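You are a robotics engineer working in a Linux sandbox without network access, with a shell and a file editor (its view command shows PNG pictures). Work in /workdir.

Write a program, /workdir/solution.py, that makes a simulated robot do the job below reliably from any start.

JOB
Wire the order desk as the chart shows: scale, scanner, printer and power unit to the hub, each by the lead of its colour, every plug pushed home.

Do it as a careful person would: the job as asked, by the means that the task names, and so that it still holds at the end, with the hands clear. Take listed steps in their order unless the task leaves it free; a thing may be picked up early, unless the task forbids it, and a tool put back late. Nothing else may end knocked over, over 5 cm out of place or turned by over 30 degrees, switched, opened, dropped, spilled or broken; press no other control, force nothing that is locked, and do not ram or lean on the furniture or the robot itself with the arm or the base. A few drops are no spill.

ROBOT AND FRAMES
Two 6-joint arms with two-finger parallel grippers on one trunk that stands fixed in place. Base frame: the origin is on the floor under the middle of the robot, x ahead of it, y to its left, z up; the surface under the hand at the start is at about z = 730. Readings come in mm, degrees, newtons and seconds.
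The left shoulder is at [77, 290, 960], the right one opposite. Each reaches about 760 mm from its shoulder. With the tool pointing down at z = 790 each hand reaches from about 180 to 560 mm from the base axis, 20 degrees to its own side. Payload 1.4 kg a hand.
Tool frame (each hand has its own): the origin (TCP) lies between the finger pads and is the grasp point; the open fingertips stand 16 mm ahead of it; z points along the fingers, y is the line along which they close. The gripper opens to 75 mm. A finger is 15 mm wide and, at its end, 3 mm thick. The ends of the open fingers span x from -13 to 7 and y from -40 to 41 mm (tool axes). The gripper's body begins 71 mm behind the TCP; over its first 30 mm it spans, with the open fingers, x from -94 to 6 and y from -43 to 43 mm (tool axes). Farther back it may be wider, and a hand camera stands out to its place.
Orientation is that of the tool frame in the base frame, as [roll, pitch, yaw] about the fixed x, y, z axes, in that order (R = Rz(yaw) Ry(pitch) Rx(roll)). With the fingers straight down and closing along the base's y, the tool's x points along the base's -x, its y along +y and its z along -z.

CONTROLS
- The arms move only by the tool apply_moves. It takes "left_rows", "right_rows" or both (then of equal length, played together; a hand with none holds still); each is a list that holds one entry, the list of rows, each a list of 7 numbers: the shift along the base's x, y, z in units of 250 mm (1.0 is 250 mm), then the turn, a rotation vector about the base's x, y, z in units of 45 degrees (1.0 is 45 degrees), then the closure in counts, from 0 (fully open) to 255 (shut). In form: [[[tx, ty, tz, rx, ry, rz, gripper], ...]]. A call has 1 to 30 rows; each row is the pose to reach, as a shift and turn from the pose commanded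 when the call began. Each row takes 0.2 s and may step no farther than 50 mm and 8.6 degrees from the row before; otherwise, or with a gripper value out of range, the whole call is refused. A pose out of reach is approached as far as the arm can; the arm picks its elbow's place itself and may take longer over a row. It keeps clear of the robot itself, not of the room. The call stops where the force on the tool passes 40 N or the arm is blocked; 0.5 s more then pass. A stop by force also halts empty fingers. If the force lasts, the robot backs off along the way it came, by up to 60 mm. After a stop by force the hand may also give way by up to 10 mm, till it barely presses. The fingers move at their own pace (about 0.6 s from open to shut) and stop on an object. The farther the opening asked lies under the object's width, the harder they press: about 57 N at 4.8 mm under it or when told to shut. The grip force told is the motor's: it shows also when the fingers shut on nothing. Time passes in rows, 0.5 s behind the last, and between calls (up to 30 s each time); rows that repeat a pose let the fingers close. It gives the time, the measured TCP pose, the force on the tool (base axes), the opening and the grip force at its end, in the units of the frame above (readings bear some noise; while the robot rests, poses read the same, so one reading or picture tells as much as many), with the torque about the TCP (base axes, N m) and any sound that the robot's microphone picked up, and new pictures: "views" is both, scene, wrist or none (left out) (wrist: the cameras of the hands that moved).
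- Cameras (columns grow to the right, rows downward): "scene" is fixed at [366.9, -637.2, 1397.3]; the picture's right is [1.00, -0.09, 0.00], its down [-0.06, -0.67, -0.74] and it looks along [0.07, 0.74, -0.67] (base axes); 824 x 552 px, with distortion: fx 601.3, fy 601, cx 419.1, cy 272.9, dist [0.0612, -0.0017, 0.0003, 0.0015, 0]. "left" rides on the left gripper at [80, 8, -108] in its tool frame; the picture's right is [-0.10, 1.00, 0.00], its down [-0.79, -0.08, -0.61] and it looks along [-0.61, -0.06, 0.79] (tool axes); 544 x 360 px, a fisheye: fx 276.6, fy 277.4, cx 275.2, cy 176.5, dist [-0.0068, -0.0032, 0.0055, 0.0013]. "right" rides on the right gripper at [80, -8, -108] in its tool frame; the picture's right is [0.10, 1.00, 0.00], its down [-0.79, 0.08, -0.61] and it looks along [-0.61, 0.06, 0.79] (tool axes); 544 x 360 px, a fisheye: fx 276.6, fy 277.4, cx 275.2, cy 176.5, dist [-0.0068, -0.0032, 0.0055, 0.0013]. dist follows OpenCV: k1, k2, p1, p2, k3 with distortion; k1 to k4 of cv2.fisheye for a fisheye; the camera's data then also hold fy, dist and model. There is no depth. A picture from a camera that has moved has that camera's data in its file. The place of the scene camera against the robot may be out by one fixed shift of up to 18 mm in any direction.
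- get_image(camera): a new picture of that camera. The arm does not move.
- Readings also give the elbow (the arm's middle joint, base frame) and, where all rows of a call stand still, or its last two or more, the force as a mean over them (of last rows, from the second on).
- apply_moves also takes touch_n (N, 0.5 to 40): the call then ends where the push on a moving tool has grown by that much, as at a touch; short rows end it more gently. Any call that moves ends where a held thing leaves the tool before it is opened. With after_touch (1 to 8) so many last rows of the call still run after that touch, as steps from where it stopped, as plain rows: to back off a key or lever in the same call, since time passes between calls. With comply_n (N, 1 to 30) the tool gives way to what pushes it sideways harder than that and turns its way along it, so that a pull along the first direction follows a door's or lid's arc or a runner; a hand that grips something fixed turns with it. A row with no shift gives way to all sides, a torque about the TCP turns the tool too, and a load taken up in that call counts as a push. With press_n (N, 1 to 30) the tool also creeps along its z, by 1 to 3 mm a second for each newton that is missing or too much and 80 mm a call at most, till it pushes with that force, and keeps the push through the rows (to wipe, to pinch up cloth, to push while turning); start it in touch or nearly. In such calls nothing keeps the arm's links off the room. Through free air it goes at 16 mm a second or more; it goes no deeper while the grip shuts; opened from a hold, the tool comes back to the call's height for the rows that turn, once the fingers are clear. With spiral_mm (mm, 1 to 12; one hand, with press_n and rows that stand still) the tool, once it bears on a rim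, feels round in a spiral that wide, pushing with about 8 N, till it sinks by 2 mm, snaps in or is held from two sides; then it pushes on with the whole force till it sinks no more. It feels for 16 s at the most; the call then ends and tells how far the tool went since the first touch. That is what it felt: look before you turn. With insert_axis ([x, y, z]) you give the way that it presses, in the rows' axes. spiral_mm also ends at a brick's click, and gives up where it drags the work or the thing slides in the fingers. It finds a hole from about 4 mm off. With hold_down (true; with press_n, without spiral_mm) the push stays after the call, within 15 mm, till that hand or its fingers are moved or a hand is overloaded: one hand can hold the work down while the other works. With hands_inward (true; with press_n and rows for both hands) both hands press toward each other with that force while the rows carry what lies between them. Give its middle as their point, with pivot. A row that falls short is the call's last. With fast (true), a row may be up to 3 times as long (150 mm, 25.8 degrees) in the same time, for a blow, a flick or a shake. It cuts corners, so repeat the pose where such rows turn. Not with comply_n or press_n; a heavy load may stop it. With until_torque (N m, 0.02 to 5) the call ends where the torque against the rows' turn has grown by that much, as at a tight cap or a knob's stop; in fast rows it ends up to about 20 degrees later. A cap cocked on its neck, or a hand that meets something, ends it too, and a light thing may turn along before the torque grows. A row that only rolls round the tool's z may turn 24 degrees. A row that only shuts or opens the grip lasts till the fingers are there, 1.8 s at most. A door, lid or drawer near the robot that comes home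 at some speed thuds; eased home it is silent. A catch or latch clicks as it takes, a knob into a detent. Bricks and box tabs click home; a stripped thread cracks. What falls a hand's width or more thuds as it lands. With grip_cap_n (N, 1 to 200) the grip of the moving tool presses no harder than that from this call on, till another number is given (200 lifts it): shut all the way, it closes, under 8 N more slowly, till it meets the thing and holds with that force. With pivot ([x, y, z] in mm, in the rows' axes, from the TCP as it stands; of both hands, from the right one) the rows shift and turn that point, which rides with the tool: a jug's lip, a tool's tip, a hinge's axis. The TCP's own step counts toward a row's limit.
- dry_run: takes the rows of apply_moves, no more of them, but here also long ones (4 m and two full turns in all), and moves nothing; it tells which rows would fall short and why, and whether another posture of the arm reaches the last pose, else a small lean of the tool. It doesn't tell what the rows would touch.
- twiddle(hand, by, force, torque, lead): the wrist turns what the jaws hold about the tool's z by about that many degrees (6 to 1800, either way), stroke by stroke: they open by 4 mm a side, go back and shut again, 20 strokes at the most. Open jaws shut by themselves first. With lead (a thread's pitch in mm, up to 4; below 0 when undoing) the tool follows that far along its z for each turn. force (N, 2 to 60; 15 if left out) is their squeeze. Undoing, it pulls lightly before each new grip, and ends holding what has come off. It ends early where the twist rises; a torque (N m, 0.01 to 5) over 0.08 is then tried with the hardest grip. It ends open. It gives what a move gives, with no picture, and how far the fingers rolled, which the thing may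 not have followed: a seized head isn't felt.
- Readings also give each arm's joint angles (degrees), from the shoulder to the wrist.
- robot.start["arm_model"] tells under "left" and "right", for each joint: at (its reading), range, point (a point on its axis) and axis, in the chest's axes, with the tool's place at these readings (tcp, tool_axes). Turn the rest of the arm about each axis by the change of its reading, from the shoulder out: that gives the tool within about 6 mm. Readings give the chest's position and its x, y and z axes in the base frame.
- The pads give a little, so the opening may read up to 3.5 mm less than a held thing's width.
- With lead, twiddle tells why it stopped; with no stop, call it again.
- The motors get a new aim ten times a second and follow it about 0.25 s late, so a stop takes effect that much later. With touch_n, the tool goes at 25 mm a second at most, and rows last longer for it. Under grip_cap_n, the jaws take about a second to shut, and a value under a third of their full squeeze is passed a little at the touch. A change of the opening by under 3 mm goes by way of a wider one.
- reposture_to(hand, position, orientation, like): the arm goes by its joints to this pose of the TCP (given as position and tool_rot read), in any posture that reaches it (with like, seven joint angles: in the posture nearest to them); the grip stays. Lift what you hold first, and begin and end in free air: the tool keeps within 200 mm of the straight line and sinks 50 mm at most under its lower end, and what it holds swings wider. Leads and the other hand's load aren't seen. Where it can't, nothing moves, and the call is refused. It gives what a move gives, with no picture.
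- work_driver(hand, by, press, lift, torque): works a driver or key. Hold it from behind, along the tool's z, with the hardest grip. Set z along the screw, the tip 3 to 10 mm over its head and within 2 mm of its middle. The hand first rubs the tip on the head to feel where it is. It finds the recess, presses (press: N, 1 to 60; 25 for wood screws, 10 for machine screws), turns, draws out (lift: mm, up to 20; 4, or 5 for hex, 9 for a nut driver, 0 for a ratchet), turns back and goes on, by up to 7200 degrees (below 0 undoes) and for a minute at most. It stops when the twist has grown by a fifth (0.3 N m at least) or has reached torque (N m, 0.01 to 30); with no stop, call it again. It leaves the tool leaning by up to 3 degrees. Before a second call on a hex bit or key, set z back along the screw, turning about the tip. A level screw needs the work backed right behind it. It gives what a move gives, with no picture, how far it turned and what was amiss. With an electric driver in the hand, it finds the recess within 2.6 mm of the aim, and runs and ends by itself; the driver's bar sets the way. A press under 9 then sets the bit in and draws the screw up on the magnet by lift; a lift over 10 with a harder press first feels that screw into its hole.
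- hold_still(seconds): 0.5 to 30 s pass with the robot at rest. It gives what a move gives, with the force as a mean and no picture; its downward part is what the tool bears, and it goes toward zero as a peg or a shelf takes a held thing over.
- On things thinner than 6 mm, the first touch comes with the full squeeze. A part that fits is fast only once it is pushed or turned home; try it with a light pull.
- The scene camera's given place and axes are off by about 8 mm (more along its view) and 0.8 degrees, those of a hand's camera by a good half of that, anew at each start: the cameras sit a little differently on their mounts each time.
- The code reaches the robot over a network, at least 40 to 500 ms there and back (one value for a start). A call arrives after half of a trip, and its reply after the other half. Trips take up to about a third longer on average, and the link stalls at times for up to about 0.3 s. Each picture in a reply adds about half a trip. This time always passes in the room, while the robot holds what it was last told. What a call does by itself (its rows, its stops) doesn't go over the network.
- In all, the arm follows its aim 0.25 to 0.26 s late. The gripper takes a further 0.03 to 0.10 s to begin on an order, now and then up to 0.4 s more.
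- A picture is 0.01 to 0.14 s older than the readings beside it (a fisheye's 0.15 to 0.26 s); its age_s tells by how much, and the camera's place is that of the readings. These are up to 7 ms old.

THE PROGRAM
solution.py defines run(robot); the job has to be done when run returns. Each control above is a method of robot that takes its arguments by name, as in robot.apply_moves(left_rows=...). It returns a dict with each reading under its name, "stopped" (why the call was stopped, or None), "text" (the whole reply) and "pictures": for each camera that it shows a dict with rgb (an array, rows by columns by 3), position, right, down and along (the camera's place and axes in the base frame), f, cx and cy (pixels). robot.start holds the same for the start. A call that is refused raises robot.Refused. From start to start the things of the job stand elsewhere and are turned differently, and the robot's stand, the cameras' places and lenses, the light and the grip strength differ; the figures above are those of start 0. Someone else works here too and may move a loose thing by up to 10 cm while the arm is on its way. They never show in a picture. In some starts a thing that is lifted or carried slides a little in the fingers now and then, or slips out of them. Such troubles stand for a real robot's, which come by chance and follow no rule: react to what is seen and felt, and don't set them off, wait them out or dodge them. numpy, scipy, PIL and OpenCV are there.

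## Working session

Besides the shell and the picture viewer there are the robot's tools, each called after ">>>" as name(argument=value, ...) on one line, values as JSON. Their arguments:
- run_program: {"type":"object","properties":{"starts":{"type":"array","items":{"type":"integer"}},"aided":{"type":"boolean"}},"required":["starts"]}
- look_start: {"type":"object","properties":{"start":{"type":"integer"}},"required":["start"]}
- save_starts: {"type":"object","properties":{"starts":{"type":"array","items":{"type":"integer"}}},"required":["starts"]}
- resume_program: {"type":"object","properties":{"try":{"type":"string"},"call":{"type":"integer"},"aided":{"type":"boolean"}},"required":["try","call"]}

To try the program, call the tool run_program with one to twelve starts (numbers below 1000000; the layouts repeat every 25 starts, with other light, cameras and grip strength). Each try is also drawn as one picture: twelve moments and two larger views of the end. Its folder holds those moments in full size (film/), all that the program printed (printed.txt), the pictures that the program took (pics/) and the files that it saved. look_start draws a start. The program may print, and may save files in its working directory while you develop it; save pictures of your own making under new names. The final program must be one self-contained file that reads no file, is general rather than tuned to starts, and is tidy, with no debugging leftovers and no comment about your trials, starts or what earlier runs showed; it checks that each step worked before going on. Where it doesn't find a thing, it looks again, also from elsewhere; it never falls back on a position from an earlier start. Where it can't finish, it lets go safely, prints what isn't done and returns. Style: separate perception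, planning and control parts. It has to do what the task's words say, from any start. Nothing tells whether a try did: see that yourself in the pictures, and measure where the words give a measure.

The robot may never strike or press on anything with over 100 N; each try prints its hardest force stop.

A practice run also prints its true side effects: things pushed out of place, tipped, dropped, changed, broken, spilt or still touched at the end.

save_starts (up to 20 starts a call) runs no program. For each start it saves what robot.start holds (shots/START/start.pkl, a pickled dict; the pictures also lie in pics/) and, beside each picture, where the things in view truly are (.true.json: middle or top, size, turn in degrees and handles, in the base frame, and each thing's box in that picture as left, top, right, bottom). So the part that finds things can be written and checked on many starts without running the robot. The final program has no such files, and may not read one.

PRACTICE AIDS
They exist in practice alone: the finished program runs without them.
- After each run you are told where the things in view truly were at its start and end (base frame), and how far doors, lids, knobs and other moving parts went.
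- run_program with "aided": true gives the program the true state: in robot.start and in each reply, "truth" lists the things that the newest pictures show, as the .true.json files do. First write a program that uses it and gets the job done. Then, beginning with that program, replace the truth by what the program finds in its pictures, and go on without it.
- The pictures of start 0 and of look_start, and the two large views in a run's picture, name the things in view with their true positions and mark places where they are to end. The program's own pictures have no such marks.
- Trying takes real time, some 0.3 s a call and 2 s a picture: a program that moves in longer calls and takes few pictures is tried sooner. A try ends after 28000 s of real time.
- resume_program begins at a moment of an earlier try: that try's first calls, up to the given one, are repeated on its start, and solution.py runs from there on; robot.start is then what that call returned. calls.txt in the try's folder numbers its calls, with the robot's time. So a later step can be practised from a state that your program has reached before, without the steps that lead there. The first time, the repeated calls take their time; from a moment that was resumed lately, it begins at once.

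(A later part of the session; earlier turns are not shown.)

```bash
cd /workdir && cat src/a_head.py src/b_things.py src/b_zarm.py src/i_plan.py
```

```text
"""Wires the order desk: four leads, eight plugs, each pushed home in the socket of its colour.

The arms' readings are off by degrees, so every fine measure is taken from a hand camera: the print
on the devices' fronts tells where the camera is, and a plug's outline tells where the plug is.
Units are mm and degrees. The file has four parts: models, perception, planning and control.
"""
import base64
import itertools
import zlib
from collections import Counter
from contextlib import suppress
from dataclasses import dataclass, replace
from functools import lru_cache

import cv2
import numpy as np
from scipy import ndimage
from scipy.spatial.transform import Rotation


# ======================================================================================
# Geometry
# ======================================================================================

def turn(vector):
    """Rotation matrix of a rotation vector in degrees."""
    return cv2.Rodrigues(np.radians(np.asarray(vector, float)))[0]


def turn_vector(matrix):
    return Rotation.from_matrix(matrix).as_rotvec(degrees=True)


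def heading(yaw, pitch=0.0, roll=0.0):
    """Axes of a thing whose x points along yaw, raised by pitch."""
    return turn([0, 0, yaw]) @ turn([0, -pitch, 0]) @ turn([roll, 0, 0])


def yaw_of(vector):
    return float(np.degrees(np.arctan2(vector[1], vector[0])))


def wrap(angle):
    return (angle + 180.0) % 360.0 - 180.0


def unit(vector):
    return vector / (np.linalg.norm(vector, axis=-1, keepdims=True) + 1e-12)


def pitch_of(vector):
    return float(np.degrees(np.arctan2(vector[2], np.hypot(vector[0], vector[1]))))


class Pose:
    """A rigid frame: its axes R (columns) and its origin p."""

    def __init__(self, R=None, p=(0.0, 0.0, 0.0)):
        self.R = np.eye(3) if R is None else np.asarray(R, float)
        self.p = np.asarray(p, float)

    def __matmul__(self, other):
        return Pose(self.R @ other.R, self.R @ other.p + self.p)

    @property
    def inv(self):
        return Pose(self.R.T, -self.R.T @ self.p)

    def out(self, points):
        """Points of this frame, in the outer one."""
        return np.asarray(points, float) @ self.R.T + self.p

    def into(self, points):
        return (np.asarray(points, float) - self.p) @ self.R

    def shifted(self, by):
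        return Pose(self.R, self.p + by)

    def nudged(self, step, about=None):
        """Turned by step[:3] about a point (the origin if none), then shifted by step[3:]."""
        about = self.p if about is None else about
        R = turn(step[:3])
        return Pose(R @ self.R, about + R @ (self.p - about) + step[3:])

    def step_to(self, other):
        return np.r_[turn_vector(other.R @ self.R.T), other.p - self.p]


def between(start, end, most_mm, most_degrees):
    """Poses in even steps from start (left out) to end."""
    step = start.step_to(end)
    count = int(max(1, np.ceil(np.linalg.norm(step[3:]) / most_mm), np.ceil(np.linalg.norm(step[:3]) / most_degrees)))
    return [start.nudged(step * (k + 1) / count) for k in range(count)]


# ======================================================================================
# Models of the things
# ======================================================================================

DESK_Z = 730.0
SOCKET_HEIGHT = 40.0
STRIP_HEIGHT = 22.5
PRINT_GRAIN = 0.5
PRINT_TOP, PRINT_BOTTOM = 66.0, 4.0


class Front:
    """A device's front, in the frame of the body that it belongs to (y to the left, z up).

    Hub, scanner and power unit are screwed down in one line and make up one body, the bank.
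    `rows` are the lines of print (first, last, height) besides the sockets' own words and strips.
    """

    def __init__(self, name, body, left, right, sockets, rows):
        self.name, self.body, self.left, self.right, self.sockets = name, body, left, right, sockets
        self.pale = body != "bank"
        packed = np.frombuffer(zlib.decompress(base64.b64decode(PRINT[name])), np.uint8)
        levels = np.stack([packed >> shift & 3 for shift in (6, 4, 2, 0)], 1)
        self.ink = levels.reshape(-1, round((left - right) / PRINT_GRAIN)).astype(np.float32) / 3
        self.outline = np.array([(u, v) for u in np.linspace(left, right, 5) for v in (PRINT_BOTTOM, PRINT_TOP)])
        patches = []
        for middle in sockets.values():
            patches += [(middle + side, STRIP_HEIGHT, 7, 6.5) for side in (-14, 14)]
            patches += [(middle + side, 58.5, 7, 6.5) for side in (-13, -4.5, 4.5, 13)]
            patches += [(middle, SOCKET_HEIGHT, 10, 8)]
        for first, last, height in rows:
            patches += [(u, height, 7, 6.5) for u in np.linspace(first, last, int(abs(last - first) / 9) + 2)]
        self.patches = np.array(patches, float)


FRONTS = {front.name: front for front in (
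    Front("hub", "bank", 92, -92, {"red": 69.0, "yellow": 23.0, "blue": -23.0, "white": -69.0}, [(45, -45, 10.5)]),
    Front("scanner", "bank", 171, 111, {"red": 141.0}, [(163, 119, 10.5)]),
    Front("power", "bank", -119, -163, {"white": -141.0}, [(-134, -148, 10.5)]),
    Front("printer", "printer", 22, -88, {"blue": 0.0}, [(-10, -77, 10.5)]),
    Front("scale", "scale", 142, -22, {"yellow": 0.0}, [(102, 25, 11), (136, 72, 30), (136, 72, 54)]),
)}
BODIES = {"bank": FRONTS["hub"], "printer": FRONTS["printer"], "scale": FRONTS["scale"]}


def box(low, high):
    return np.array([(x, y, z) for x in (low[0], high[0]) for y in (low[1], high[1]) for z in (low[2], high[2])], float)


# The devices as boxes (lowest and highest corner) in the frame of their body.
BOXES = {
    "bank": [((0, -95, 0), (135, 95, 68)), ((0, 111, 0), (90, 171, 68)), ((0, -164, 0), (90, -118, 68)),
             ((-1, 112, 138), (68, 171, 188)), ((45, 128, 68), (80, 154, 150))],
    "printer": [((0, -157, 0), (150, 23, 85)), ((15, -157, 85), (150, 23, 128))],
    "scale": [((0, -28, 0), (190, 152, 75))],
}


class Shape:
    """A kind of plug. Its frame lies in the shoulder of its body; x points along the metal tip."""

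    BOOT = 10.0

    def __init__(self, name, length, width, height, tip, tip_width, round_body=False):
        self.name, self.length, self.width, self.height = name, length, width, height
        self.tip, self.tip_width, self.round = tip, tip_width, round_body
        angles = np.radians(np.arange(0, 360, 15) + 7.5)
        circle = np.stack([np.cos(angles), np.sin(angles)], 1)
        bevel = 1.0
        corner = np.array([width, height]) / 2 - bevel
        rim = circle * (width / 2 - bevel) if round_body else np.sign(circle) * corner
        self.body = np.vstack([self._ring(x, rim + circle * bevel * grow) for x, grow in
                               ((0, 0.3), (-0.3, 0.75), (-bevel, 1), (bevel - length, 1), (0.3 - length, 0.75), (-length, 0.3))])
        self.boot = np.vstack([self._ring(-length, circle * 4.0), self._ring(-length - self.BOOT, circle * 3.0)])
        self.tail = np.vstack([self._ring(-length - self.BOOT - x, circle * 2.3) for x in (0, 8)])

    @staticmethod
    def _ring(x, points):
        return np.column_stack([np.full(len(points), float(x)), points])


USB_A = Shape("USB-A", 27.0, 16.2, 9.2, 10, 12)
USB_C = Shape("USB-C", 26.7, 13.3, 8.3, 7, 8.3)
JACK = Shape("jack", 28.3, 11.55, 11.55, 14, 3.5, round_body=True)
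BARREL = Shape("barrel", 28.5, 11.9, 11.9, 10, 5.5, round_body=True)
NETWORK = Shape("network", 27.0, 14.25, 11.1, 14, 11.7)

# The chart: for each lead, its two sockets from left to right, with the plug that each takes.
WIRING = {
    "red": (("scanner", JACK), ("hub", USB_A)),
    "white": (("hub", BARREL), ("power", BARREL)),
    "yellow": (("scale", USB_C), ("hub", USB_A)),
    "blue": (("hub", NETWORK), ("printer", NETWORK)),
}


@dataclass(frozen=True)
class Port:
    device: str
    colour: str
    shape: Shape

    def __str__(self):
        return f"the {self.colour} lead's plug in the {self.device}"


PORTS = [Port(device, colour, shape) for colour, ends in WIRING.items() for device, shape in ends]
MATE = {port: other for port in PORTS for other in PORTS if other.colour == port.colour and other != port}
SCALE_PORT = Port("scale", "yellow", USB_C)

# A lead's length between its boots.
LEAD_LENGTH = {"red": 250.0, "white": 250.0, "yellow": 340.0, "blue": 340.0}

# A socket's mouth stands out of its front by so much, and a plug that is home rests against it.
RIM = 0.8

# A finger's corners in the tool frame, y counted outward from its pad.
FINGER = np.array([(6, 0, 16), (6, 2.4, 16), (-4.5, 0, 16), (-4.5, 2.4, 16), (6, 7.5, -10), (6, 0, -10),
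                   (6, 24.5, -49), (6, 25.5, -68), (6, 0, -68), (-45, 0, -40), (-45, 20, -60), (-18, 0, -3)], float)
FINGER_PIECES = ((0, 1, 2, 3, 4, 5, 11), (4, 5, 6, 7, 8, 9, 10, 11))


def hand_points(gap):
    """Points on the edges of the fingers, of the gripper's plate and of the camera, in the tool frame."""
    half = gap / 2
    edges = [[(6, half + 25, -66), (6, half + 7, -10), (6, half + 2.4, 16), (-5, half + 2.4, 16), (-40, half + 14, -22),
              (-60, half + 22, -36), (-96, 36, -48), (-96, 0, -48)],
             [(-96, 0, -70), (-96, 42, -70), (3, 42, -70), (3, 42, -83), (-96, 42, -83), (-96, 0, -100)],
             [(75, 22, -100), (105, 22, -112), (90, 22, -138)], [(105, 22, -112), (105, 0, -112)]]
    points = np.vstack([np.linspace(a, b, int(np.linalg.norm(np.subtract(a, b)) / 8) + 2)
                        for edge in edges for a, b in zip(edge, edge[1:])])
    return np.vstack([points, points * [1, -1, 1]])


class Linkage:
    """An arm's kinematics, and its joints as springs with friction. Poses are as read."""

    JOINTS = [0, 1, 3, 4, 5, 6]
    STIFFNESS = np.radians([80.0, 80.0, 80.0, 10.0, 10.0, 10.0]) * 1000
    DEAD_BAND = np.array([0.18, 0.43, 0.30, 0.33, 0.24, 0.24])
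    WRIST_RADIUS = 30.0

    def __init__(self, start, side):
        model, chest = start["arm_model"][side], np.array(start["chest position"])
        self.at = np.array(model["at"])[self.JOINTS]
        self.range = np.array(model["range"], float)[self.JOINTS]
        self.points = np.array(model["point"])[self.JOINTS] + chest
        self.axes = unit(np.array(model["axis"], float)[self.JOINTS])
        self.rest = Pose(Rotation.from_matrix(np.array(model["tool_axes"]).T).as_matrix(), model["tcp"] + chest)

    def chain(self, angles):
        """The tool's pose, and each joint's axis and point, at these angles."""
        link, axes, points = Pose(), [], []
        for axis, point, angle in zip(self.axes, self.points, angles - self.at):
            axes.append(link.R @ axis)
            points.append(link.out(point))
            link = link @ Pose().nudged(np.r_[axis * angle, 0, 0, 0], point)
        return link @ self.rest, np.array(axes), np.array(points)

    def pose(self, angles):
        return self.chain(angles)[0]

    def solve(self, pose, angles):
        """Joint angles for a pose, starting from near ones."""
        for _ in range(30):
            tool, axes, points = self.chain(angles)
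            jacobian = np.vstack([axes.T, np.radians(np.cross(axes, tool.p - points)).T])
            step = np.linalg.solve(jacobian.T @ jacobian + 1e-4 * np.eye(6), jacobian.T @ tool.step_to(pose))
            angles = angles + step * min(1.0, 25 / (np.abs(step).max() + 1e-9))
            if np.abs(step).max() < 0.002:
                break
        return angles

    def wrist_points(self, angles):
        """Middles of the balls that hold the wrist's motors."""
        tool, axes, points = self.chain(angles)
        return np.vstack([np.linspace(tool.out([-44, 0, -115]), points[3], 6), points[4] + np.outer([-10, 15], axes[4])])

    def wind_up(self, angles, force, point):
        """How far the joints' aims must lead their angles for the tool to exert a force at a point."""
        _, axes, points = self.chain(angles)
        return np.cross(axes, point - points) @ force / self.STIFFNESS


# ======================================================================================
# Planning
# ======================================================================================

FINGERS_DOWN = np.diag([-1.0, 1.0, -1.0])
FINGER_ROOM = 12.0
TRAVEL_Z = DESK_Z + 80.0
MOVE_COST = 3.5

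# Grips as (tilt, back): those with which a plug can go into a socket, and steeper ones to move it about.
PLUGGING_GRIPS = ((42, 23), (46, 25), (50, 27))
MOVING_GRIPS = ((-10, 6), (5, 9), (20, 14), (35, 19))

# Where the hand may wait before it comes down to a plug, as (back, up), the best first.
HOVERS = ((6, 38), (20, 36), (-8, 38), (10, 26), (30, 28))


@dataclass(frozen=True)
class Station:
    """A place to look from, by how far it lies to the left of the hub's middle and back from its front."""
    side: str
    left: float
    back: float = 150.0
    tilt: float = 18.0
    yaw: float = 0.0

    def may_show(self, port):
        return self.left > -100 if port.colour in ("red", "yellow") else self.left < 100


STATIONS = (Station("left", 110), Station("left", 300), Station("right", -70), Station("right", -260))
OTHER_STATIONS = (Station("left", 200, 175, 10, 20), Station("right", -170, 175, 10, -15), Station("left", 20, 175, 10),
                  Station("right", 30, 175, 10, -10), Station("left", 390, 175, 10), Station("right", -350, 175, 10),
                  Station("left", 260, 130, 25, 20), Station("right", -120, 130, 5, 20), Station("left", 160, 130, 5, -20))


def facing(point, yaw, tilt):
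    """Tool pose with the fingers swung forward from straight down by `tilt`, the camera behind them."""
    return Pose(heading(yaw, tilt) @ FINGERS_DOWN, point)


def meets_stand(tool, margin=4.0):
    """Whether the hand's camera would come too near the front edge of the robot's own stand."""
    x, _, z = tool.out([80, 0, -108]) - margin
    return x < (194 if z < 874 else 146)


def grip_on(shape, tilt, back):
    """The tool's pose in a plug's frame: `back` behind its shoulder, the fingertips level with its underside."""
    lowest = 6 * np.sin(np.radians(tilt)) + 16 * np.cos(np.radians(tilt))
    return facing([-back, 0, lowest - shape.height / 2 - 0.4], 0, tilt)


def level(plug):
    """The pose that a plug would have lying flat on the desk where it is."""
    return lying(plug.shape, plug.middle, yaw_of(plug.pose.R[:, 0]))


class RaisedLead:
    """The rough course of a lead from a plug in its socket. It is stiff, and only slowly sinks to the desk."""

    def __init__(self, port, socket, far_end):
        shape, t = port.shape, np.linspace(0, 1, 50)[:, None]
        rigid = shape.length + Shape.BOOT
        start, end = socket.out([-rigid, 0, 0]), far_end.out([-rigid, 0, 0])
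        for handle in range(40, 260, 10):
            curve = ((1 - t) ** 2 * ((1 + 2 * t) * start - 3 * t * handle * socket.R[:, 0])
                     + t ** 2 * ((3 - 2 * t) * end - 3 * (1 - t) * handle * far_end.R[:, 0]))
            run = np.r_[0, np.cumsum(np.linalg.norm(np.diff(curve, axis=0), axis=1))]
            if run[-1] >= LEAD_LENGTH[port.colour]:
                break
< truncated lines 351-361 >
...] - points[None, :, :2], axis=-1) - self.radius[:, None]
        spread = doubt + 0.07 * np.maximum(self.run - 40, 0)
        hit = 1 / (1 + np.exp(np.minimum(1.7 * (apart - 3) / spread[:, None], 30)))
        depth = np.clip(((self.points[:, 2] + self.radius)[:, None] - points[None, :, 2]) / 25, 0, 1)
        stiffness = np.interp(self.run, [45, 75, 115, 170], [12, 6, 4.5, 2.5])
        return float((stiffness * (hit * depth).max(1)).max())


def taking(shape, pose, grip):
    """Points of a lying plug and of the open hand round it."""
    axis = [(x, 0, shape.height / 2) for x in np.arange(-shape.length, 1, 4)]
    return pose.out(np.vstack([axis, grip.out(hand_points(shape.width + FINGER_ROOM))]))


def dragged(plug, mate, socket):
    """Where a plug may lie once the other end of its lead has been taken to its socket."""
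    pose, length = level(plug), LEAD_LENGTH[plug.colour]
    moved = (socket.p - mate.pose.p) * [1, 1, 0]
    ahead, aside, _ = moved @ pose.R
    push = np.interp(length, [250, 340], [0.25, 0.05])
    swing = -0.28 * aside - 1.6 * push * ahead * np.sign(pose.into(mate.middle)[1])
    middle = plug.middle + push * moved
    span = (socket.p - middle) * [1, 1, 0]
    middle = middle + unit(span) * max(0.0, np.linalg.norm(span) - 0.87 * length)
    return lying(plug.shape, middle, yaw_of(pose.R[:, 0]) + np.clip(swing, -60, 60))


class Outlook:
    """Looks ahead over all orders of plugging in, for one in which no raised lead covers a loose plug."""

    def __init__(self, planner, plugs):
        self.planner, self.desk = planner, planner.desk
        self.plugs = {port: plug for port, plug in plugs.items() if self.desk.knows(port)}
        self.seated = frozenset(filter(self.desk.knows, self.desk.seated))
        for name in ("place", "awkward", "lead", "clash", "rest"):
            setattr(self, name, lru_cache(None)(getattr(self, name)))

    def place(self, port, mate_moved):
        plug = self.plugs[port]
        return dragged(plug, self.plugs[MATE[port]], self.desk.socket(MATE[port])) if mate_moved else level(plug)

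    def awkward(self, port, mate_moved):
        """A cost for a plug that is turned, that must be moved before it can go in, or that cannot be taken at all."""
        pose, planner = self.place(port, mate_moved), self.planner
        cost = (yaw_of(pose.R[:, 0]) / 55) ** 2
        for grips, extra in ((PLUGGING_GRIPS, 0.0), (MOVING_GRIPS, MOVE_COST + 1.5)):
            if any(planner.can_take(side, pose @ grip_on(port.shape, *grip), port.shape) for grip in grips for side in planner.linkages):
                return cost + extra
        return cost + 3 * MOVE_COST

    def lead(self, port, mate_in):
        mate, socket = MATE[port], self.desk.socket(port)
        if mate_in:
            return RaisedLead(port, socket, self.desk.socket(mate))
        if mate in self.plugs:
            return RaisedLead(port, socket, self.place(mate, port in self.plugs))
        return RaisedLead(port, socket, socket @ Pose(None, [-60, 70 if PORTS.index(port) % 2 else -70, -35]))

    def leads(self):
        """The leads that are raised now, by port."""
        return {port: self.lead(port, MATE[port] in self.seated) for port in self.seated}

    def clash(self, raised, mate_in, port, mate_moved):
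        points = taking(port.shape, self.place(port, mate_moved), grip_on(port.shape, *PLUGGING_GRIPS[0]))
        return self.lead(raised, mate_in).clash(points, 7.0 if mate_moved else 4.0)

    def rest(self, done, spared=None):
        """The least cost of the ports that are left after those in `done`, with one plug moved out of the way."""
        raised, costs = self.seated | done, []
        for port in self.plugs.keys() - done:
            cost = 0.0
            if port != spared:
                moved = MATE[port] in done
                cost = self.awkward(port, moved) + sum(self.clash(other, MATE[other] in raised, port, moved) for other in raised)
            costs.append(cost + self.rest(done | {port}, spared))
        return min(costs, default=0.0)


@dataclass
class Step:
    """One hand takes a plug and plugs it in ("plug"), lays it down at a spot ("move"),
    pulls it out of its socket to lay it down ("unplug"), or pushes it home again ("press")."""
    kind: str
    port: Port
    plug: Plug
    side: str
    grip: Pose
    cost: float
    spot: Pose = None

    @property
    def key(self):
        return self.kind, self.port, self.side


class Planner:
    def __init__(self, desk, linkages):
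        self.desk, self.linkages = desk, linkages

    def room(self, tool, gap):
        return self.desk.clearance(tool.out(hand_points(gap)))

    def room_along(self, start, end, gap):
        return min(self.room(pose, gap) for pose in between(start, end, 10, 10))

    def strain(self, side, tool, margin=2.0):
        """From 0 for a pose that an arm takes with ease to 1 at a joint's end; infinite where it cannot."""
        linkage = self.linkages[side]
        if meets_stand(tool, 2 * margin):
            return np.inf
        angles = linkage.solve(tool, linkage.at)
        spare = np.minimum(angles - linkage.range[:, 0], linkage.range[:, 1] - angles).min()
        if (spare < 2 + 2 * margin or np.abs(linkage.pose(angles).step_to(tool)).max() > 0.5
                or self.desk.clearance(linkage.wrist_points(angles)) < Linkage.WRIST_RADIUS + 1.5 * margin):
            return np.inf
        return max(0.0, 1 - spare / 35)

    def over(self, grasp, gap):
        """Where the hand waits and looks before it comes down to a grasp."""
        ahead = np.array([grasp.R[1, 1], -grasp.R[0, 1], 0])
        poses = [grasp.shifted([0, 0, up] - back * ahead) for back, up in HOVERS]
        if self.room_along(grasp, poses[0], gap) > 8 and not meets_stand(poses[0]):
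            return poses[0]
        return max(poses, key=lambda pose: min(self.room_along(grasp, pose, gap), 8) - 20 * meets_stand(pose))

    def can_take(self, side, grasp, shape, margin=2.0):
        gap = shape.width + FINGER_ROOM
        if self.room(grasp, gap) < margin or np.isinf(self.strain(side, grasp, margin)):
            return False
        over = self.over(grasp, gap)
        return self.room_along(grasp, over, gap) > margin and np.isfinite(self.strain(side, over, margin))

    def route(self, start, goal, gap, carried=0.0):
        """Waypoints to a goal: up, across clear of the devices and of the plugs in them, and down."""
        points = np.vstack([hand_points(gap), goal.into(goal.p + [carried, 0, -11])])
        routes = []
        for z, back in itertools.product((TRAVEL_Z, TRAVEL_Z + 55), range(0, 160, 10)):
            ends = [Pose(pose.R, [min(pose.p[0], max(start.p[0], goal.p[0]) - back), pose.p[1], max(pose.p[2], z)])
                    for pose in (start, goal)]
            across = [ends[0]] + between(*ends, 15, 10)
            lack = max(0.0, 16 - min(self.desk.clearance(pose.out(points)) for pose in across))
            routes.append((lack + 4 * any(map(meets_stand, across)), ends))
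            if not routes[-1][0]:
                break
        ends = min(routes, key=lambda entry: entry[0])[1]
        rise = Pose(start.R, [start.p[0] - min(start.p[0] - ends[0].p[0], 25), *ends[0].p[1:]])
        return [rise, *ends, goal] if self.room(rise, gap) > 8 else [*ends, goal]

    def room_at(self, port, grip):
        """How near the hand comes to a device while the plug goes in."""
        socket = self.desk.socket(port)
        return min(self.room(socket @ Pose(None, [-back, 0, 0]) @ grip, port.shape.width + 4) for back in (0, port.shape.tip + 8))

    def grips_for(self, port):
        """Grips with which a plug can go home, each with a cost for how near the hand comes to a device."""
        grips = [(grip_on(port.shape, tilt, back), 0.05 * (tilt - 42)) for tilt, back in PLUGGING_GRIPS]
        grips = [(grip, cost + max(0.0, 4 - self.room_at(port, grip))) for grip, cost in grips]
        least = min(cost for _, cost in grips)
        return [(grip, cost - least) for grip, cost in grips if cost < least + 1.5]

    def is_cramped(self, port):
        return not any(self.room_at(port, grip) > 1.5 and np.isfinite(self.side_cost(side, port, grip))
                       for grip, _ in self.grips_for(port) for side in self.linkages)

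    def before(self, port, grip):
        """Where the hand waits and looks before it goes to a socket."""
        socket, gap = self.desk.socket(port), port.shape.width + FINGER_ROOM
        poses = [socket @ Pose(None, [-40 - port.shape.tip, aside, 22]) @ grip for aside in (0, 12, -12, 24, -24)]
        return max(poses, key=lambda pose: min(self.room(pose, gap), 10))

    def side_cost(self, side, port, grip):
        """A cost for working at a socket with this hand."""
        socket = self.desk.socket(port)
        across = (self.desk.pose("bank").p[1] / 2 - socket.p[1]) * (1 if side == "left" else -1)
        return max(0.0, across) / 60 + 2 * self.strain(side, socket @ grip)

    def clutter(self, sightings, plug, grip):
        """A cost for the leads that lie where the fingertips come down, or across the plug."""
        half = plug.shape.width / 2
        foot = grip.out([6, 0, 16])[0]
        beside = [(foot + x, sign * (half + y), 2.5 - plug.shape.height / 2) for sign in (-1, 1)
                  for x in np.arange(-7, 11, 2.0) for y in np.arange(1, FINGER_ROOM / 2 + 5, 1.5)]
        across = [(x, y, plug.shape.height / 2 + 2) for x in np.arange(-30, 4, 2.0) for y in (-3, 0, 3)]
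        amount = lead_at(sightings, level(plug).out(beside + across), plug)
        return 20 * amount[:len(beside)].mean() + 12 * amount[len(beside):].mean()

    def spot_for(self, sightings, plugs, step):
        """A free place in front of a port where its plug can be laid down in line with it, or None."""
        port, shape = step.port, step.port.shape
        socket, next_grip = self.desk.socket(port), self.grips_for(port)[0][0]
        others = {other: plug for other, plug in plugs.items() if other != port}
        outlook = Outlook(self, others)
        leads = [(1.0, lead) for other, lead in outlook.leads().items() if other != port]
        leads += [(0.3, outlook.lead(other, False)) for other in outlook.plugs]
        patch = [(x, y, -3) for x in range(-45, 16, 3) for y in range(-18, 19, 3)]
        spots = []
        for back, aside in itertools.product((50, 70, 90, 110, 130), range(-80, 81, 20)):
            spot = lying(shape, socket.out([-back, aside, 0]), yaw_of(socket.R[:, 0]))
            points = taking(shape, spot, next_grip)
            cost = (15 * lead_at(sightings, spot.out(patch), step.plug).mean() + abs(aside) / 100 + abs(back - 80) / 100
                    + sum(weight * lead.clash(points, 5.0) for weight, lead in leads)
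                    + sum(5 * np.exp(-(spot.into(plug.middle)[1] / 28) ** 2 - (spot.into(plug.middle)[0] / 90) ** 2)
                          for plug in others.values()))
            spots.append((cost, spot))
        for _, spot in sorted(spots, key=lambda entry: entry[0]):
            if self.can_take(step.side, spot @ step.grip, shape) \
                    and any(self.can_take(side, spot @ next_grip, shape) for side in self.linkages):
                return spot
        return None

    def socket_steps(self, kind, port, cost):
        plug = Plug(port.colour, port.shape, self.desk.socket(port))
        grip = min(self.grips_for(port), key=lambda entry: entry[1])[0]
        return [Step(kind, port, plug, side, grip, cost + self.side_cost(side, port, grip)) for side in self.linkages]

    def plug_steps(self, sightings, outlook, port):
        """The ways to deal with one loose plug."""
        plug, leads = outlook.plugs[port], outlook.leads()
        pose = level(plug)
        cost = (yaw_of(pose.R[:, 0]) / 55) ** 2 + 4 * max(0.0, 0.8 - plug.score) - 0.5 * (MATE[port] in outlook.seated)
        ways = [("plug", grip, extra + outlook.rest(frozenset([port]))) for grip, extra in self.grips_for(port)]
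        ways += [("move", grip_on(plug.shape, tilt, back), MOVE_COST + abs(tilt - 30) / 40 + outlook.rest(frozenset(), port))
                 for tilt, back in MOVING_GRIPS]
        steps, in_reach = [], False
        for kind, grip, extra in ways:
            sides = [side for side in self.linkages if self.can_take(side, pose @ grip, plug.shape)]
            in_reach |= bool(sides)
            clash = sum(lead.clash(taking(plug.shape, pose, grip)) for lead in leads.values())
            if clash > 8 or not sides:
                continue
            extra += cost + clash + self.clutter(sightings, plug, grip)
            note_costs(kind, port, grip, clash, self.clutter(sightings, plug, grip))
            for side in sides:
                strain = 2 * self.strain(side, pose @ grip) + (self.side_cost(side, port, grip) if kind == "plug" else 0)
                steps.append(Step(kind, port, plug, side, grip, extra + strain))
        for other in leads if in_reach else ():
            clash = outlook.clash(other, MATE[other] in outlook.seated, port, False)
            if clash > 1:
                steps += self.socket_steps("unplug", other, 3 * MOVE_COST - 0.3 * clash + outlook.rest(frozenset(), port))
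        return steps

    def next_step(self, sightings, plugs, failures):
        """The most promising step for the loose plugs, or None."""
        outlook = Outlook(self, plugs)
        steps = [step for port in outlook.plugs for step in self.plug_steps(sightings, outlook, port)]
        for step in steps:
            step.cost += sum(count * (2.5 if key == step.key else 1.0 * (key[:2] == step.key[:2])) for key, count in failures.items())
        for step in sorted((step for step in steps if np.isfinite(step.cost)), key=lambda step: step.cost):
            if step.kind != "plug":
                step.spot = self.spot_for(sightings, plugs, step)
            if step.kind == "plug" or step.spot is not None:
                note_options(steps)
                return step
        return None


class Search:
    """Where across a socket's mouth the way in may be, after the places that were tried in vain."""

    def __init__(self):
        line = np.arange(-6, 6.01, 0.2)
        self.places = np.stack(np.meshgrid(line, line, indexing="ij"), -1)
        distance = np.linalg.norm(self.places / [0.9, 1.1], axis=-1)
        self.belief = np.exp(-0.5 * distance ** 2) + 0.03 * np.exp(-0.5 * (distance / 2.2) ** 2)

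    def _catch(self, place):
        return 0.85 / (1 + (np.linalg.norm(self.places - place, axis=-1) / 1.1) ** 6)

    def best(self):
        return self.places[np.unravel_index(np.argmax(cv2.GaussianBlur(self.belief, (0, 0), 3.5)), self.belief.shape)]

    def promise(self, place):
        """The chance at a place, against that at the best one."""
        return (self.belief * self._catch(place)).sum() / (self.belief * self._catch(self.best())).sum()

    def rule_out(self, place):
        self.belief *= 1 - self._catch(place)
```

```bash
cd /workdir && cat src/l_job.py
```

```text
# ======================================================================================
# Control: a plug at its socket
# ======================================================================================

class Insertion:
    """Works the plug in a hand along a socket's axis. The arm is soft, so forces are set by leading its joints."""

    FLEX = 0.26
    TRY_FORCE, HOME_FORCE = 5.0, 14.0

    def __init__(self, hand, socket):
        self.hand, self.socket = hand, socket
        self.force = 0.0
        self.face = -0.2
        self.search = Search()
        self.sounds_before = hand.sounds.copy()

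    def heard(self, sound):
        return self.hand.sounds[sound] > self.sounds_before[sound]

    @property
    def tip(self):
        """The plug's tip in the socket's frame, allowing for how the arm bends under its push."""
        load = self.hand.load
        return (self.socket.inv @ self.hand.tool @ load.pose).out([load.shape.tip - self.FLEX * self.force, 0, 0])

    def tool_for(self, depth, across=(0.0, 0.0)):
        load = self.hand.load
        return self.socket @ Pose(None, [depth - load.shape.tip, *across]) @ load.pose.inv

    def _run(self, poses, forces):
        """Each force is in the socket's axes, or a number for one along the way in."""
        forces = np.array([(force, 0, 0) if np.isscalar(force) else force for force in forces], float)
        point = self.hand.load.pose.out([self.hand.load.shape.tip, 0, 0])
        stopped = self.hand.follow(poses, forces @ self.socket.R.T, point)
        self.force = 0.0 if stopped else forces[-1, 0]
        if not self.heard("snap"):
            if not self.hand.holds:
                raise Setback("the plug has left the fingers")
            if stopped and "blocked" not in stopped:
                raise Setback(stopped)

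    def push(self, *forces):
        tip = self.tip
        self._run([self.tool_for(tip[0] + 1, tip[1:] * (abs(self.force) < 1))] * len(forces), forces)

    def relax(self):
        if self.force:
            self.push(*(self.force * share for share in (0.6, 0.3, 0.1, 0.0)))

    def touch(self, across):
        """Backs off the face, if it is on it, and comes in lightly."""
        depths = self.face + np.array([-4.8, -5.8, -5.8, -4.3, -2.8, -1.3, 0.2, 1.7])
        easing = [0.5 * self.force, 0.0] if self.force else []
        self._run([self.hand.target] * len(easing) + [self.tool_for(depth, across) for depth in depths],
                  easing + [0.0] * len(depths))
        if self.tip[0] < -6:
            raise Setback("something is in the hand's way")

    def find_way(self, touches):
        """Touches till the tip goes in, and then drives it home. Tells whether it has snapped in."""
        correction = -0.6 * self.tip[1:]
        for _ in range(touches):
            wanted = self.search.best()
            self.touch(wanted + correction)
            touched = self.tip
            correction = np.clip(correction + 0.5 * (wanted - touched[1:]), -6, 6)
            note("  touch", wanted, touched, "promise %.2f" % self.search.promise(touched[1:]))
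            if self.search.promise(touched[1:]) < 0.15 and touched[0] < self.face - 0.5:
                continue
            self.push(2.0, 3.5, self.TRY_FORCE, self.TRY_FORCE)
            tried = self.tip
            note("   try", tried)
            if tried[0] > self.face + 1.2 or tried[0] > touched[0] + 2.0 or self.heard("snap"):
                if self.drive_home():
                    note("ENTERED", self.hand.side, self.hand.load.shape.name, touched)
                    return True
                self.face = min(max(self.face, tried[0] - 0.5), 2.5)
                self.hand.move(self.tool_for(-10, touched[1:]), pace=3, free=False)
            self.search.rule_out(touched[1:])
        self.relax()
        return False

    def drive_home(self):
        """Pushes, rocking a little, for as long as the plug goes deeper. Tells whether it has snapped in."""
        self.push(7.0, 9.0, 10.5, 12.0, 13.0, self.HOME_FORCE)
        note("   home", self.tip, self.heard("snap"))
        for force in self.HOME_FORCE + np.array([0.0, 1.5, 3.0]):
            depth = self.tip[0]
            if self.heard("snap") or depth < self.face + 0.7:
                break
            self.push(8.0, 12.0, (force, 1.5, 0), (force, 0, 1.5), (force, -1.5, 0), (force, 0, -1.5), force + 1.5, force + 1.5)
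            note("   rock", self.tip, self.heard("snap"))
            if self.tip[0] < min(depth + 0.5, self.hand.load.shape.tip - 4):
                break
        if self.heard("snap"):
            self.push(*np.linspace(max(self.force, 6.0), self.HOME_FORCE, 4))
            note("   again", self.tip)
        self.relax()
        note("   relaxed", self.tip)
        return self.heard("snap")

    def pull_out(self):
        """Pulls harder and harder till the plug comes, and tells whether it has.

        The pull is partly upward, so that the soft wrist does not swing down onto the desk as it springs back.
        """
        for force in (6.0, 10.0, 13.0, 16.0, 19.0):
            self.push(*np.outer(np.linspace(-self.force, force, 4), [-1, 0, 0.45]))
            note("   pull", force, self.tip, self.heard("pop"))
            if self.heard("pop") or self.tip[0] < -8:
                self.force = 0.0
                self.hand.move(self.tool_for(-25, (0, 5)), pace=15, free=False)
                return True
        self.relax()
        return False


# ======================================================================================
# Control: handling plugs
# ======================================================================================

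class Worker:
    """Carries out the planner's steps with two hands."""

    RETREAT = np.array([-22.0, 0.0, 34.0])

    def __init__(self, robot, desk):
        self.desk = desk
        self.sounds = Counter()
        self.hands = {side: Hand(robot, side, self.sounds) for side in ("left", "right")}
        self.planner = Planner(desk, {side: hand.linkage for side, hand in self.hands.items()})
        self.slips = Counter()

    def park(self, hand, y):
        goal = facing([310, hand.sign * y, DESK_Z + 140], 0, 15)
        return hand.move(*self.planner.route(hand.target, goal, hand.gap))

    def travel(self, hand, goal, pace=40.0):
        """Goes to a pose over the desk, after the other hand has made way."""
        other = self.hands["right" if hand.side == "left" else "left"]
        aside = np.clip(other.sign * goal.p[1] + 350, 120, 500)
        stopped = other.sign * other.target.p[1] < aside - 50 and self.park(other, aside)
        carried = 40.0 if hand.load is not None else 0.0
        for _ in range(2):
            if stopped and stopped != FALLS_SHORT:
                break
            stopped = hand.move(*self.planner.route(hand.target, goal, hand.gap, carried), pace=pace, rest=1)
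            if not stopped:
                return
        raise Setback(stopped)

    def look_from(self, station):
        hand = self.hands[station.side]
        point = self.desk.pose("bank").out([-station.back, station.left, 140])
        hand.counts = counts_for(75)
        with suppress(Setback):
            self.travel(hand, facing([max(point[0], 290), *point[1:]], station.yaw, station.tilt))
        return hand.look(self.desk)

    def close_on(self, hand, plug, grip):
        """Shuts the fingers, which square the plug between them, and finds its place there."""
        hand.grip(0)
        hand.load = replace(plug, pose=hand.tool.inv @ plug.pose)
        if not hand.holds:
            raise Setback("the fingers do not hold the plug")
        view = hand.look(self.desk)
        tool = view.camera @ hand.mount.inv
        placed = tool.inv @ plug.pose
        squared = Pose(grip.R.T @ turn([0, turn_vector(grip.R @ placed.R)[1], 0]), placed.p * [1, 0, 1])
        pose, share = fit_plug(view, plug.colour, plug.shape, tool @ squared, (0.5, 1, 1, 1.2, 0.8, 0.7), (5, 3, 2), held=True)
        hand.load.pose = hand.taken = tool.inv @ pose
        note_taken(hand, grip, squared, share)

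    def fetch(self, hand, step):
        """Takes a plug from the desk and lifts it."""
        plug, gap = step.plug, step.plug.shape.width + FINGER_ROOM
        hand.counts = counts_for(gap)
        self.travel(hand, self.planner.over(level(plug) @ step.grip, gap))
        for _ in range(3):
            plug = seen_again(hand.look(self.desk), self.desk, plug)
            note("  sight", plug and (round(float(plug.score), 2), plug.middle - step.plug.middle, ang(plug.pose)))
            if plug is None:
                raise Setback("the plug is not where it was seen")
            grasp = level(plug) @ step.grip
            if not self.planner.can_take(hand.side, grasp, plug.shape, margin=0.0):
                raise Setback("the plug is out of reach")
            over = self.planner.over(grasp, gap)
            off = hand.tool.step_to(over)
            if np.linalg.norm(off[:3]) < 9 and np.linalg.norm(off[3:]) < 16:
                break
            hand.move(over, pace=15, rest=1)
        up = (over.p - grasp.p) / (over.p - grasp.p)[2]
        stopped = hand.move(grasp.shifted(16 * up), pace=12) or hand.move(grasp.shifted(7 * up), pace=5)
        if not stopped:
            closer = refound(hand.look(self.desk), plug, 1.5)
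            note("  closer", closer and (round(closer.score, 2), level(plug).into(level(closer).p)))
            plug = closer or plug
            grasp = level(plug) @ step.grip
            hand.move(grasp.shifted([0, 0, -0.6]), pace=2, free=False)
            if 1.4 < hand.tool.p[2] - grasp.p[2] < 6:
                hand.shift(np.clip(grasp.p - hand.tool.p, -2.5, 2.5), pace=1.5, free=False)
        note("  down", level(plug).into(hand.tool.p) - step.grip.p, "pitch %.1f" % pitch_of(plug.pose.R[:, 0]))
        if hand.tool.p[2] > grasp.p[2] + 6:
            hand.move(over, pace=12)
            raise Setback("the fingers do not get down to the plug")
        self.close_on(hand, replace(plug, pose=level(plug)), step.grip)
        hand.shift(22 * up, pace=8)

    def take_hold(self, hand, step):
        """Grips a plug that is in its socket."""
        hand.counts = counts_for(step.port.shape.width + FINGER_ROOM)
        self.travel(hand, (step.plug.pose @ step.grip).shifted(self.RETREAT))
        plug = find_seated(hand.look(self.desk), self.desk, step.port)
        if plug is None:
            raise Setback("the plug is not seen in its socket")
        grasp = plug.pose @ step.grip
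        hand.move(grasp.shifted(0.4 * self.RETREAT), pace=8)
        hand.move(grasp, pace=4, rest=1)
        if np.linalg.norm(hand.tool.p - grasp.p) > 6:
            hand.shift(self.RETREAT, pace=12)
            raise Setback("the fingers do not get to the plug")
        self.close_on(hand, plug, step.grip)

    def check_load(self, hand, port):
        """Looks whether the plug still sits in the fingers as it was taken, and renews its place there."""
        if not hand.holds:
            raise Setback("the plug has left the fingers")
        view = hand.look(self.desk)
        tool, load = view.camera @ hand.mount.inv, hand.load
        taken = tool @ hand.taken
        pose, share = fit_plug(view, load.colour, load.shape, taken, (0.5, 3, 0.7, 0.3, 0.4, 0.6), (3, 2), held=True)
        slid, slid_share = fit_plug(view, load.colour, load.shape, taken, (0.5, 1, 0.7, 4, 0.5, 4), (10, 6, 3, 2), held=True)
        rear = np.array([-load.shape.length, 0, 0])
        moved = np.linalg.norm(taken.into(pose.out(rear)) - rear)
        note_load(hand, taken, pose, share, slid, slid_share, moved)
        if slid_share > share + 0.15 or share < 0.45 or moved > 1.3:
            self.slips[port] += 1
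            if slid_share > share:
                pose, load.pose = slid, tool.inv @ slid
            if self.slips[port] <= 2 or max(share, slid_share) < 0.35:
                raise Setback("the plug has slid in the fingers")
        load.pose = tool.inv @ pose
        return view

    def let_go(self, hand):
        hand.grip(min(max(hand.gap, hand.load.shape.width) + FINGER_ROOM, 75))
        hand.load = hand.taken = None
        on_desk = hand.tool.p[2] < DESK_Z + 30
        hand.move(self.planner.over(hand.target, hand.gap) if on_desk else hand.target.shifted(self.RETREAT), pace=12, rest=1)

    def lay_down(self, hand, spot):
        tool = spot @ hand.load.pose.inv
        self.travel(hand, tool.shifted([0, 0, 20]), pace=25)
        hand.look(self.desk)
        hand.move(tool.shifted([0, 0, 7]), pace=6)
        hand.move(tool.shifted([0, 0, 1]), pace=2, free=False)
        self.let_go(hand)

    def face_socket(self, hand, port):
        """Brings the plug before its socket, and makes sure of the socket's place."""
        body = FRONTS[port.device].body
        for _ in range(3):
            goal = self.planner.before(port, hand.load.pose.inv)
            self.travel(hand, goal, pace=25)
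            self.desk.loosen(body, 1.5, 0.7)
            view = self.check_load(hand, port)
            if view.located and body != "bank" and view.good.get(port.device, 0) < 4:
                self.desk.forget(body)
            if not view.located or not self.desk.knows(port):
                break
            if np.linalg.norm(self.planner.before(port, hand.load.pose.inv).p - goal.p) < 30:
                return
        raise Setback("the socket is not seen")

    def plug_in(self, hand, step):
        port = step.port
        off = (step.grip @ hand.load.pose).p
        if (abs(off[0]) > 4.5 or off[2] < -2.5) and self.slips[port] < 2:
            self.slips[port] += 1
            raise Setback("the plug sits badly in the fingers")
        self.face_socket(hand, port)
        insertion = Insertion(hand, self.desk.socket(port))
        try:
            for _ in range(3):
                hand.move(insertion.tool_for(-10), pace=10, rest=1)
                self.check_load(hand, port)
                insertion.socket = self.desk.socket(port)
                note("  before", insertion.tip, "room %.1f" % self.planner.room(insertion.tool_for(port.shape.tip), hand.gap))
                if insertion.find_way(5):
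                    self.desk.seated.add(port)
                    self.let_go(hand)
                    note_seat(self, hand, port)
                    return
                self.desk.loosen(FRONTS[port.device].body, 1.0, 0.5)
            raise Setback("the plug does not go in")
        except Setback:
            hand.move(insertion.tool_for(min(insertion.tip[0], 0) - 25), pace=5, free=False)
            raise

    def carry_out(self, step):
        hand = self.hands[step.side]
        if step.kind in ("plug", "move"):
            self.fetch(hand, step)
        else:
            self.take_hold(hand, step)
        if step.kind == "plug":
            self.plug_in(hand, step)
        elif step.kind == "press":
            Insertion(hand, self.desk.socket(step.port)).drive_home()
            self.let_go(hand)
        else:
            if step.kind == "unplug":
                if not Insertion(hand, self.desk.socket(step.port)).pull_out():
                    raise Setback("the plug does not come out")
                self.desk.seated.discard(step.port)
            self.lay_down(hand, step.spot)

    def shove_scale(self):
        """Slides the scale a finger's width to the left, with the shut fingers on its front."""
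        hand, left, way = self.hands["left"], 108.0, heading(23)[:, 0]

        def tool(depth):
            return self.desk.pose("scale") @ facing([0, left, 52] + depth * way, 0, 62) @ Pose(None, [0, 0, -16])

        hand.counts = counts_for(0)
        self.travel(hand, tool(-27))
        hand.look(self.desk)
        hand.move(tool(-9), pace=5, rest=1)
        poses = [tool(depth) for depth in (-4, -4, -4, -2, 0, 2, 4, 6, 8, 10)]
        forces = np.outer([4, 8, 11, 13, 14, 15, 15, 15, 15, 15], self.desk.pose("scale").R @ way)
        if not hand.follow(poses, forces, [0, 0, 16]):
            hand.follow(poses[-1:] * 4, np.outer([0.6, 0.3, 0.1, 0], forces[-1]), [0, 0, 16])
        hand.move(tool(-32), pace=8)
        self.desk.forget("scale")


# ======================================================================================
# Control: the job
# ======================================================================================

class Job:
    """Looks, plans one step, carries it out, and looks again."""

    MOST_STEPS = 45
    MOST_SHOVES = 2

    def __init__(self, robot):
        self.desk = Desk()
        self.worker = Worker(robot, self.desk)
        self.planner = self.worker.planner
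        self.sightings = {}
        self.failures = Counter()
        self.contrary = Counter()
        self.suspects = []
        self.shoves = 0

    @property
    def open_ports(self):
        return [port for port in PORTS if port not in self.desk.seated]

    @property
    def plugs(self):
        return loose_plugs(self.sightings.values(), self.open_ports)

    @property
    def all_latched(self):
        """Whether the snaps and pops that were heard account for every plug in a socket."""
        return self.worker.sounds["snap"] - self.worker.sounds["pop"] >= len(self.desk.seated)

    def find_bank(self):
        for y, tilt, z in ((150, 0, 880), (120, 22, 870), (220, 30, 850), (120, 35, 830)):
            for hand in self.worker.hands.values():
                hand.move(facing([290 + tilt, hand.sign * y, z], 0, tilt), rest=1)
                hand.look(self.desk)
            if "bank" in self.desk.names:
                return True
        return False

    def inspect(self, view):
        """Brings what is known of the sockets into line with the pictures, once two of them agree."""
        for port in filter(self.desk.knows, PORTS):
            seen = filled(view, self.desk, port)
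            if seen is not None:
                self.contrary[port] = 0 if seen == (port in self.desk.seated) else self.contrary[port] + 1
                note_contrary(self, port, seen)
            if self.contrary[port] >= 2:
                self.contrary[port] = 0
                self.desk.seated ^= {port}
                self.suspects.insert(0, port)
                self.sightings.clear()

    def next_station(self):
        """A station that is due for a look: one near the work that is left, or one that may show what is missing."""
        plugs, bank = self.plugs, self.desk.pose("bank")
        missing = [port for port in PORTS if not self.desk.knows(port) or self.contrary[port]
                   or (port not in self.desk.seated and port not in plugs)]
        work = [bank.into(self.desk.socket(port).p)[1] for port in filter(self.desk.knows, self.open_ports or PORTS)]
        for station in STATIONS + OTHER_STATIONS:
            near = station in STATIONS and any(abs(left - station.left) < 130 for left in work)
            if station not in self.sightings and (near or any(map(station.may_show, missing))):
                return station
        return None

    def survey(self):
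        for _ in range(2 * len(STATIONS + OTHER_STATIONS)):
            station = self.next_station()
            if station is None:
                break
            view = self.worker.look_from(station)
            self.inspect(view)
            self.sightings[station] = Sighting(view, self.desk)

    def disturb(self, *points):
        """Forgets what was seen near the places where something has been moved."""
        sides = self.desk.pose("bank").into(np.array(points))[:, 1]
        self.sightings = {station: sighting for station, sighting in self.sightings.items()
                          if not sides.min() - 260 < station.left < sides.max() + 260}

    def next_step(self):
        self.suspects = [port for port in self.suspects if port in self.desk.seated and not self.all_latched]
        for port in filter(self.desk.knows, self.suspects):
            self.suspects.remove(port)
            return min(self.planner.socket_steps("press", port, 0.0), key=lambda step: step.cost)
        return self.planner.next_step(list(self.sightings.values()), self.plugs, self.failures)

    def recover(self, hand, step):
        """After a setback: lays down what the hand has lifted, and lets go."""
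        if hand.holds and hand.tool.p[2] > DESK_Z + 30 and step.port not in self.desk.seated:
            spot = step.spot
            if spot is None and self.desk.knows(step.port):
                spot = self.planner.spot_for(list(self.sightings.values()), self.plugs, replace(step, grip=hand.load.pose.inv))
            self.worker.lay_down(hand, spot or level(step.plug))
        elif hand.load is not None:
            self.worker.let_go(hand)

    def attempt(self, step):
        hand, pops = self.worker.hands[step.side], self.worker.sounds["pop"]
        note_step(self, step)
        try:
            self.worker.carry_out(step)
        except Setback as setback:
            print(f"Setback with {step.port}: {setback}.")
            note("SETBACK", setback)
            self.recover(hand, step)
        finally:
            self.failures[step.key] += step.kind != "plug" or step.port not in self.desk.seated
            self.failures["plug", step.port, None] += 2 * (step.kind == "unplug")
            self.disturb(step.plug.middle, hand.tool.p)
            if self.worker.sounds["pop"] > pops:
                self.suspects = sorted(filter(self.desk.knows, self.desk.seated), key=lambda port: (
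                    np.linalg.norm(self.desk.socket(port).p - step.plug.middle) - 100 * (port == MATE[step.port])))

    def advance(self):
        """One round of looking and acting. Tells whether there was something to do."""
        checkpoint(self)
        self.survey()
        note_plugs(self)
        if SCALE_PORT in self.open_ports and self.desk.knows(SCALE_PORT) and self.shoves < self.MOST_SHOVES \
                and self.planner.is_cramped(SCALE_PORT):
            note("STEP shove")
            self.shoves += 1
            self.disturb(self.desk.socket(SCALE_PORT).p)
            self.worker.shove_scale()
            return True
        step = self.next_step()
        if step is not None:
            self.attempt(step)
        return step is not None

    def clear_hands(self):
        for hand in self.worker.hands.values():
            if hand.load is not None:
                self.worker.let_go(hand)
            self.worker.park(hand, max(hand.sign * hand.target.p[1], 200))

    def run(self):
        if not self.find_bank():
            return
        idle = 0
        for _ in range(self.MOST_STEPS):
            try:
                idle = 0 if self.advance() else idle + 1
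            except Setback as setback:
                print(f"Setback: {setback}.")
                note("SETBACK outside", setback)
                self.clear_hands()
            if idle and (idle > 2 or not self.open_ports):
                break
            if idle:
                self.sightings.clear()
        note_all_seats(self)
        self.clear_hands()


def run(robot):
    robot = Spy(robot)
    job = Job(robot)
    job = resumed(job, robot)
    try:
        job.run()
    except robot.Refused as refusal:
        print(f"The robot refused a move: {refusal}")
        job.clear_hands()
    for port in job.open_ports:
        print(f"Not done: {port}.")
    if not job.all_latched:
        print("Not sure: one plug may not be fully home.")
    elif not job.open_ports:
        print("All eight plugs are home.")
```

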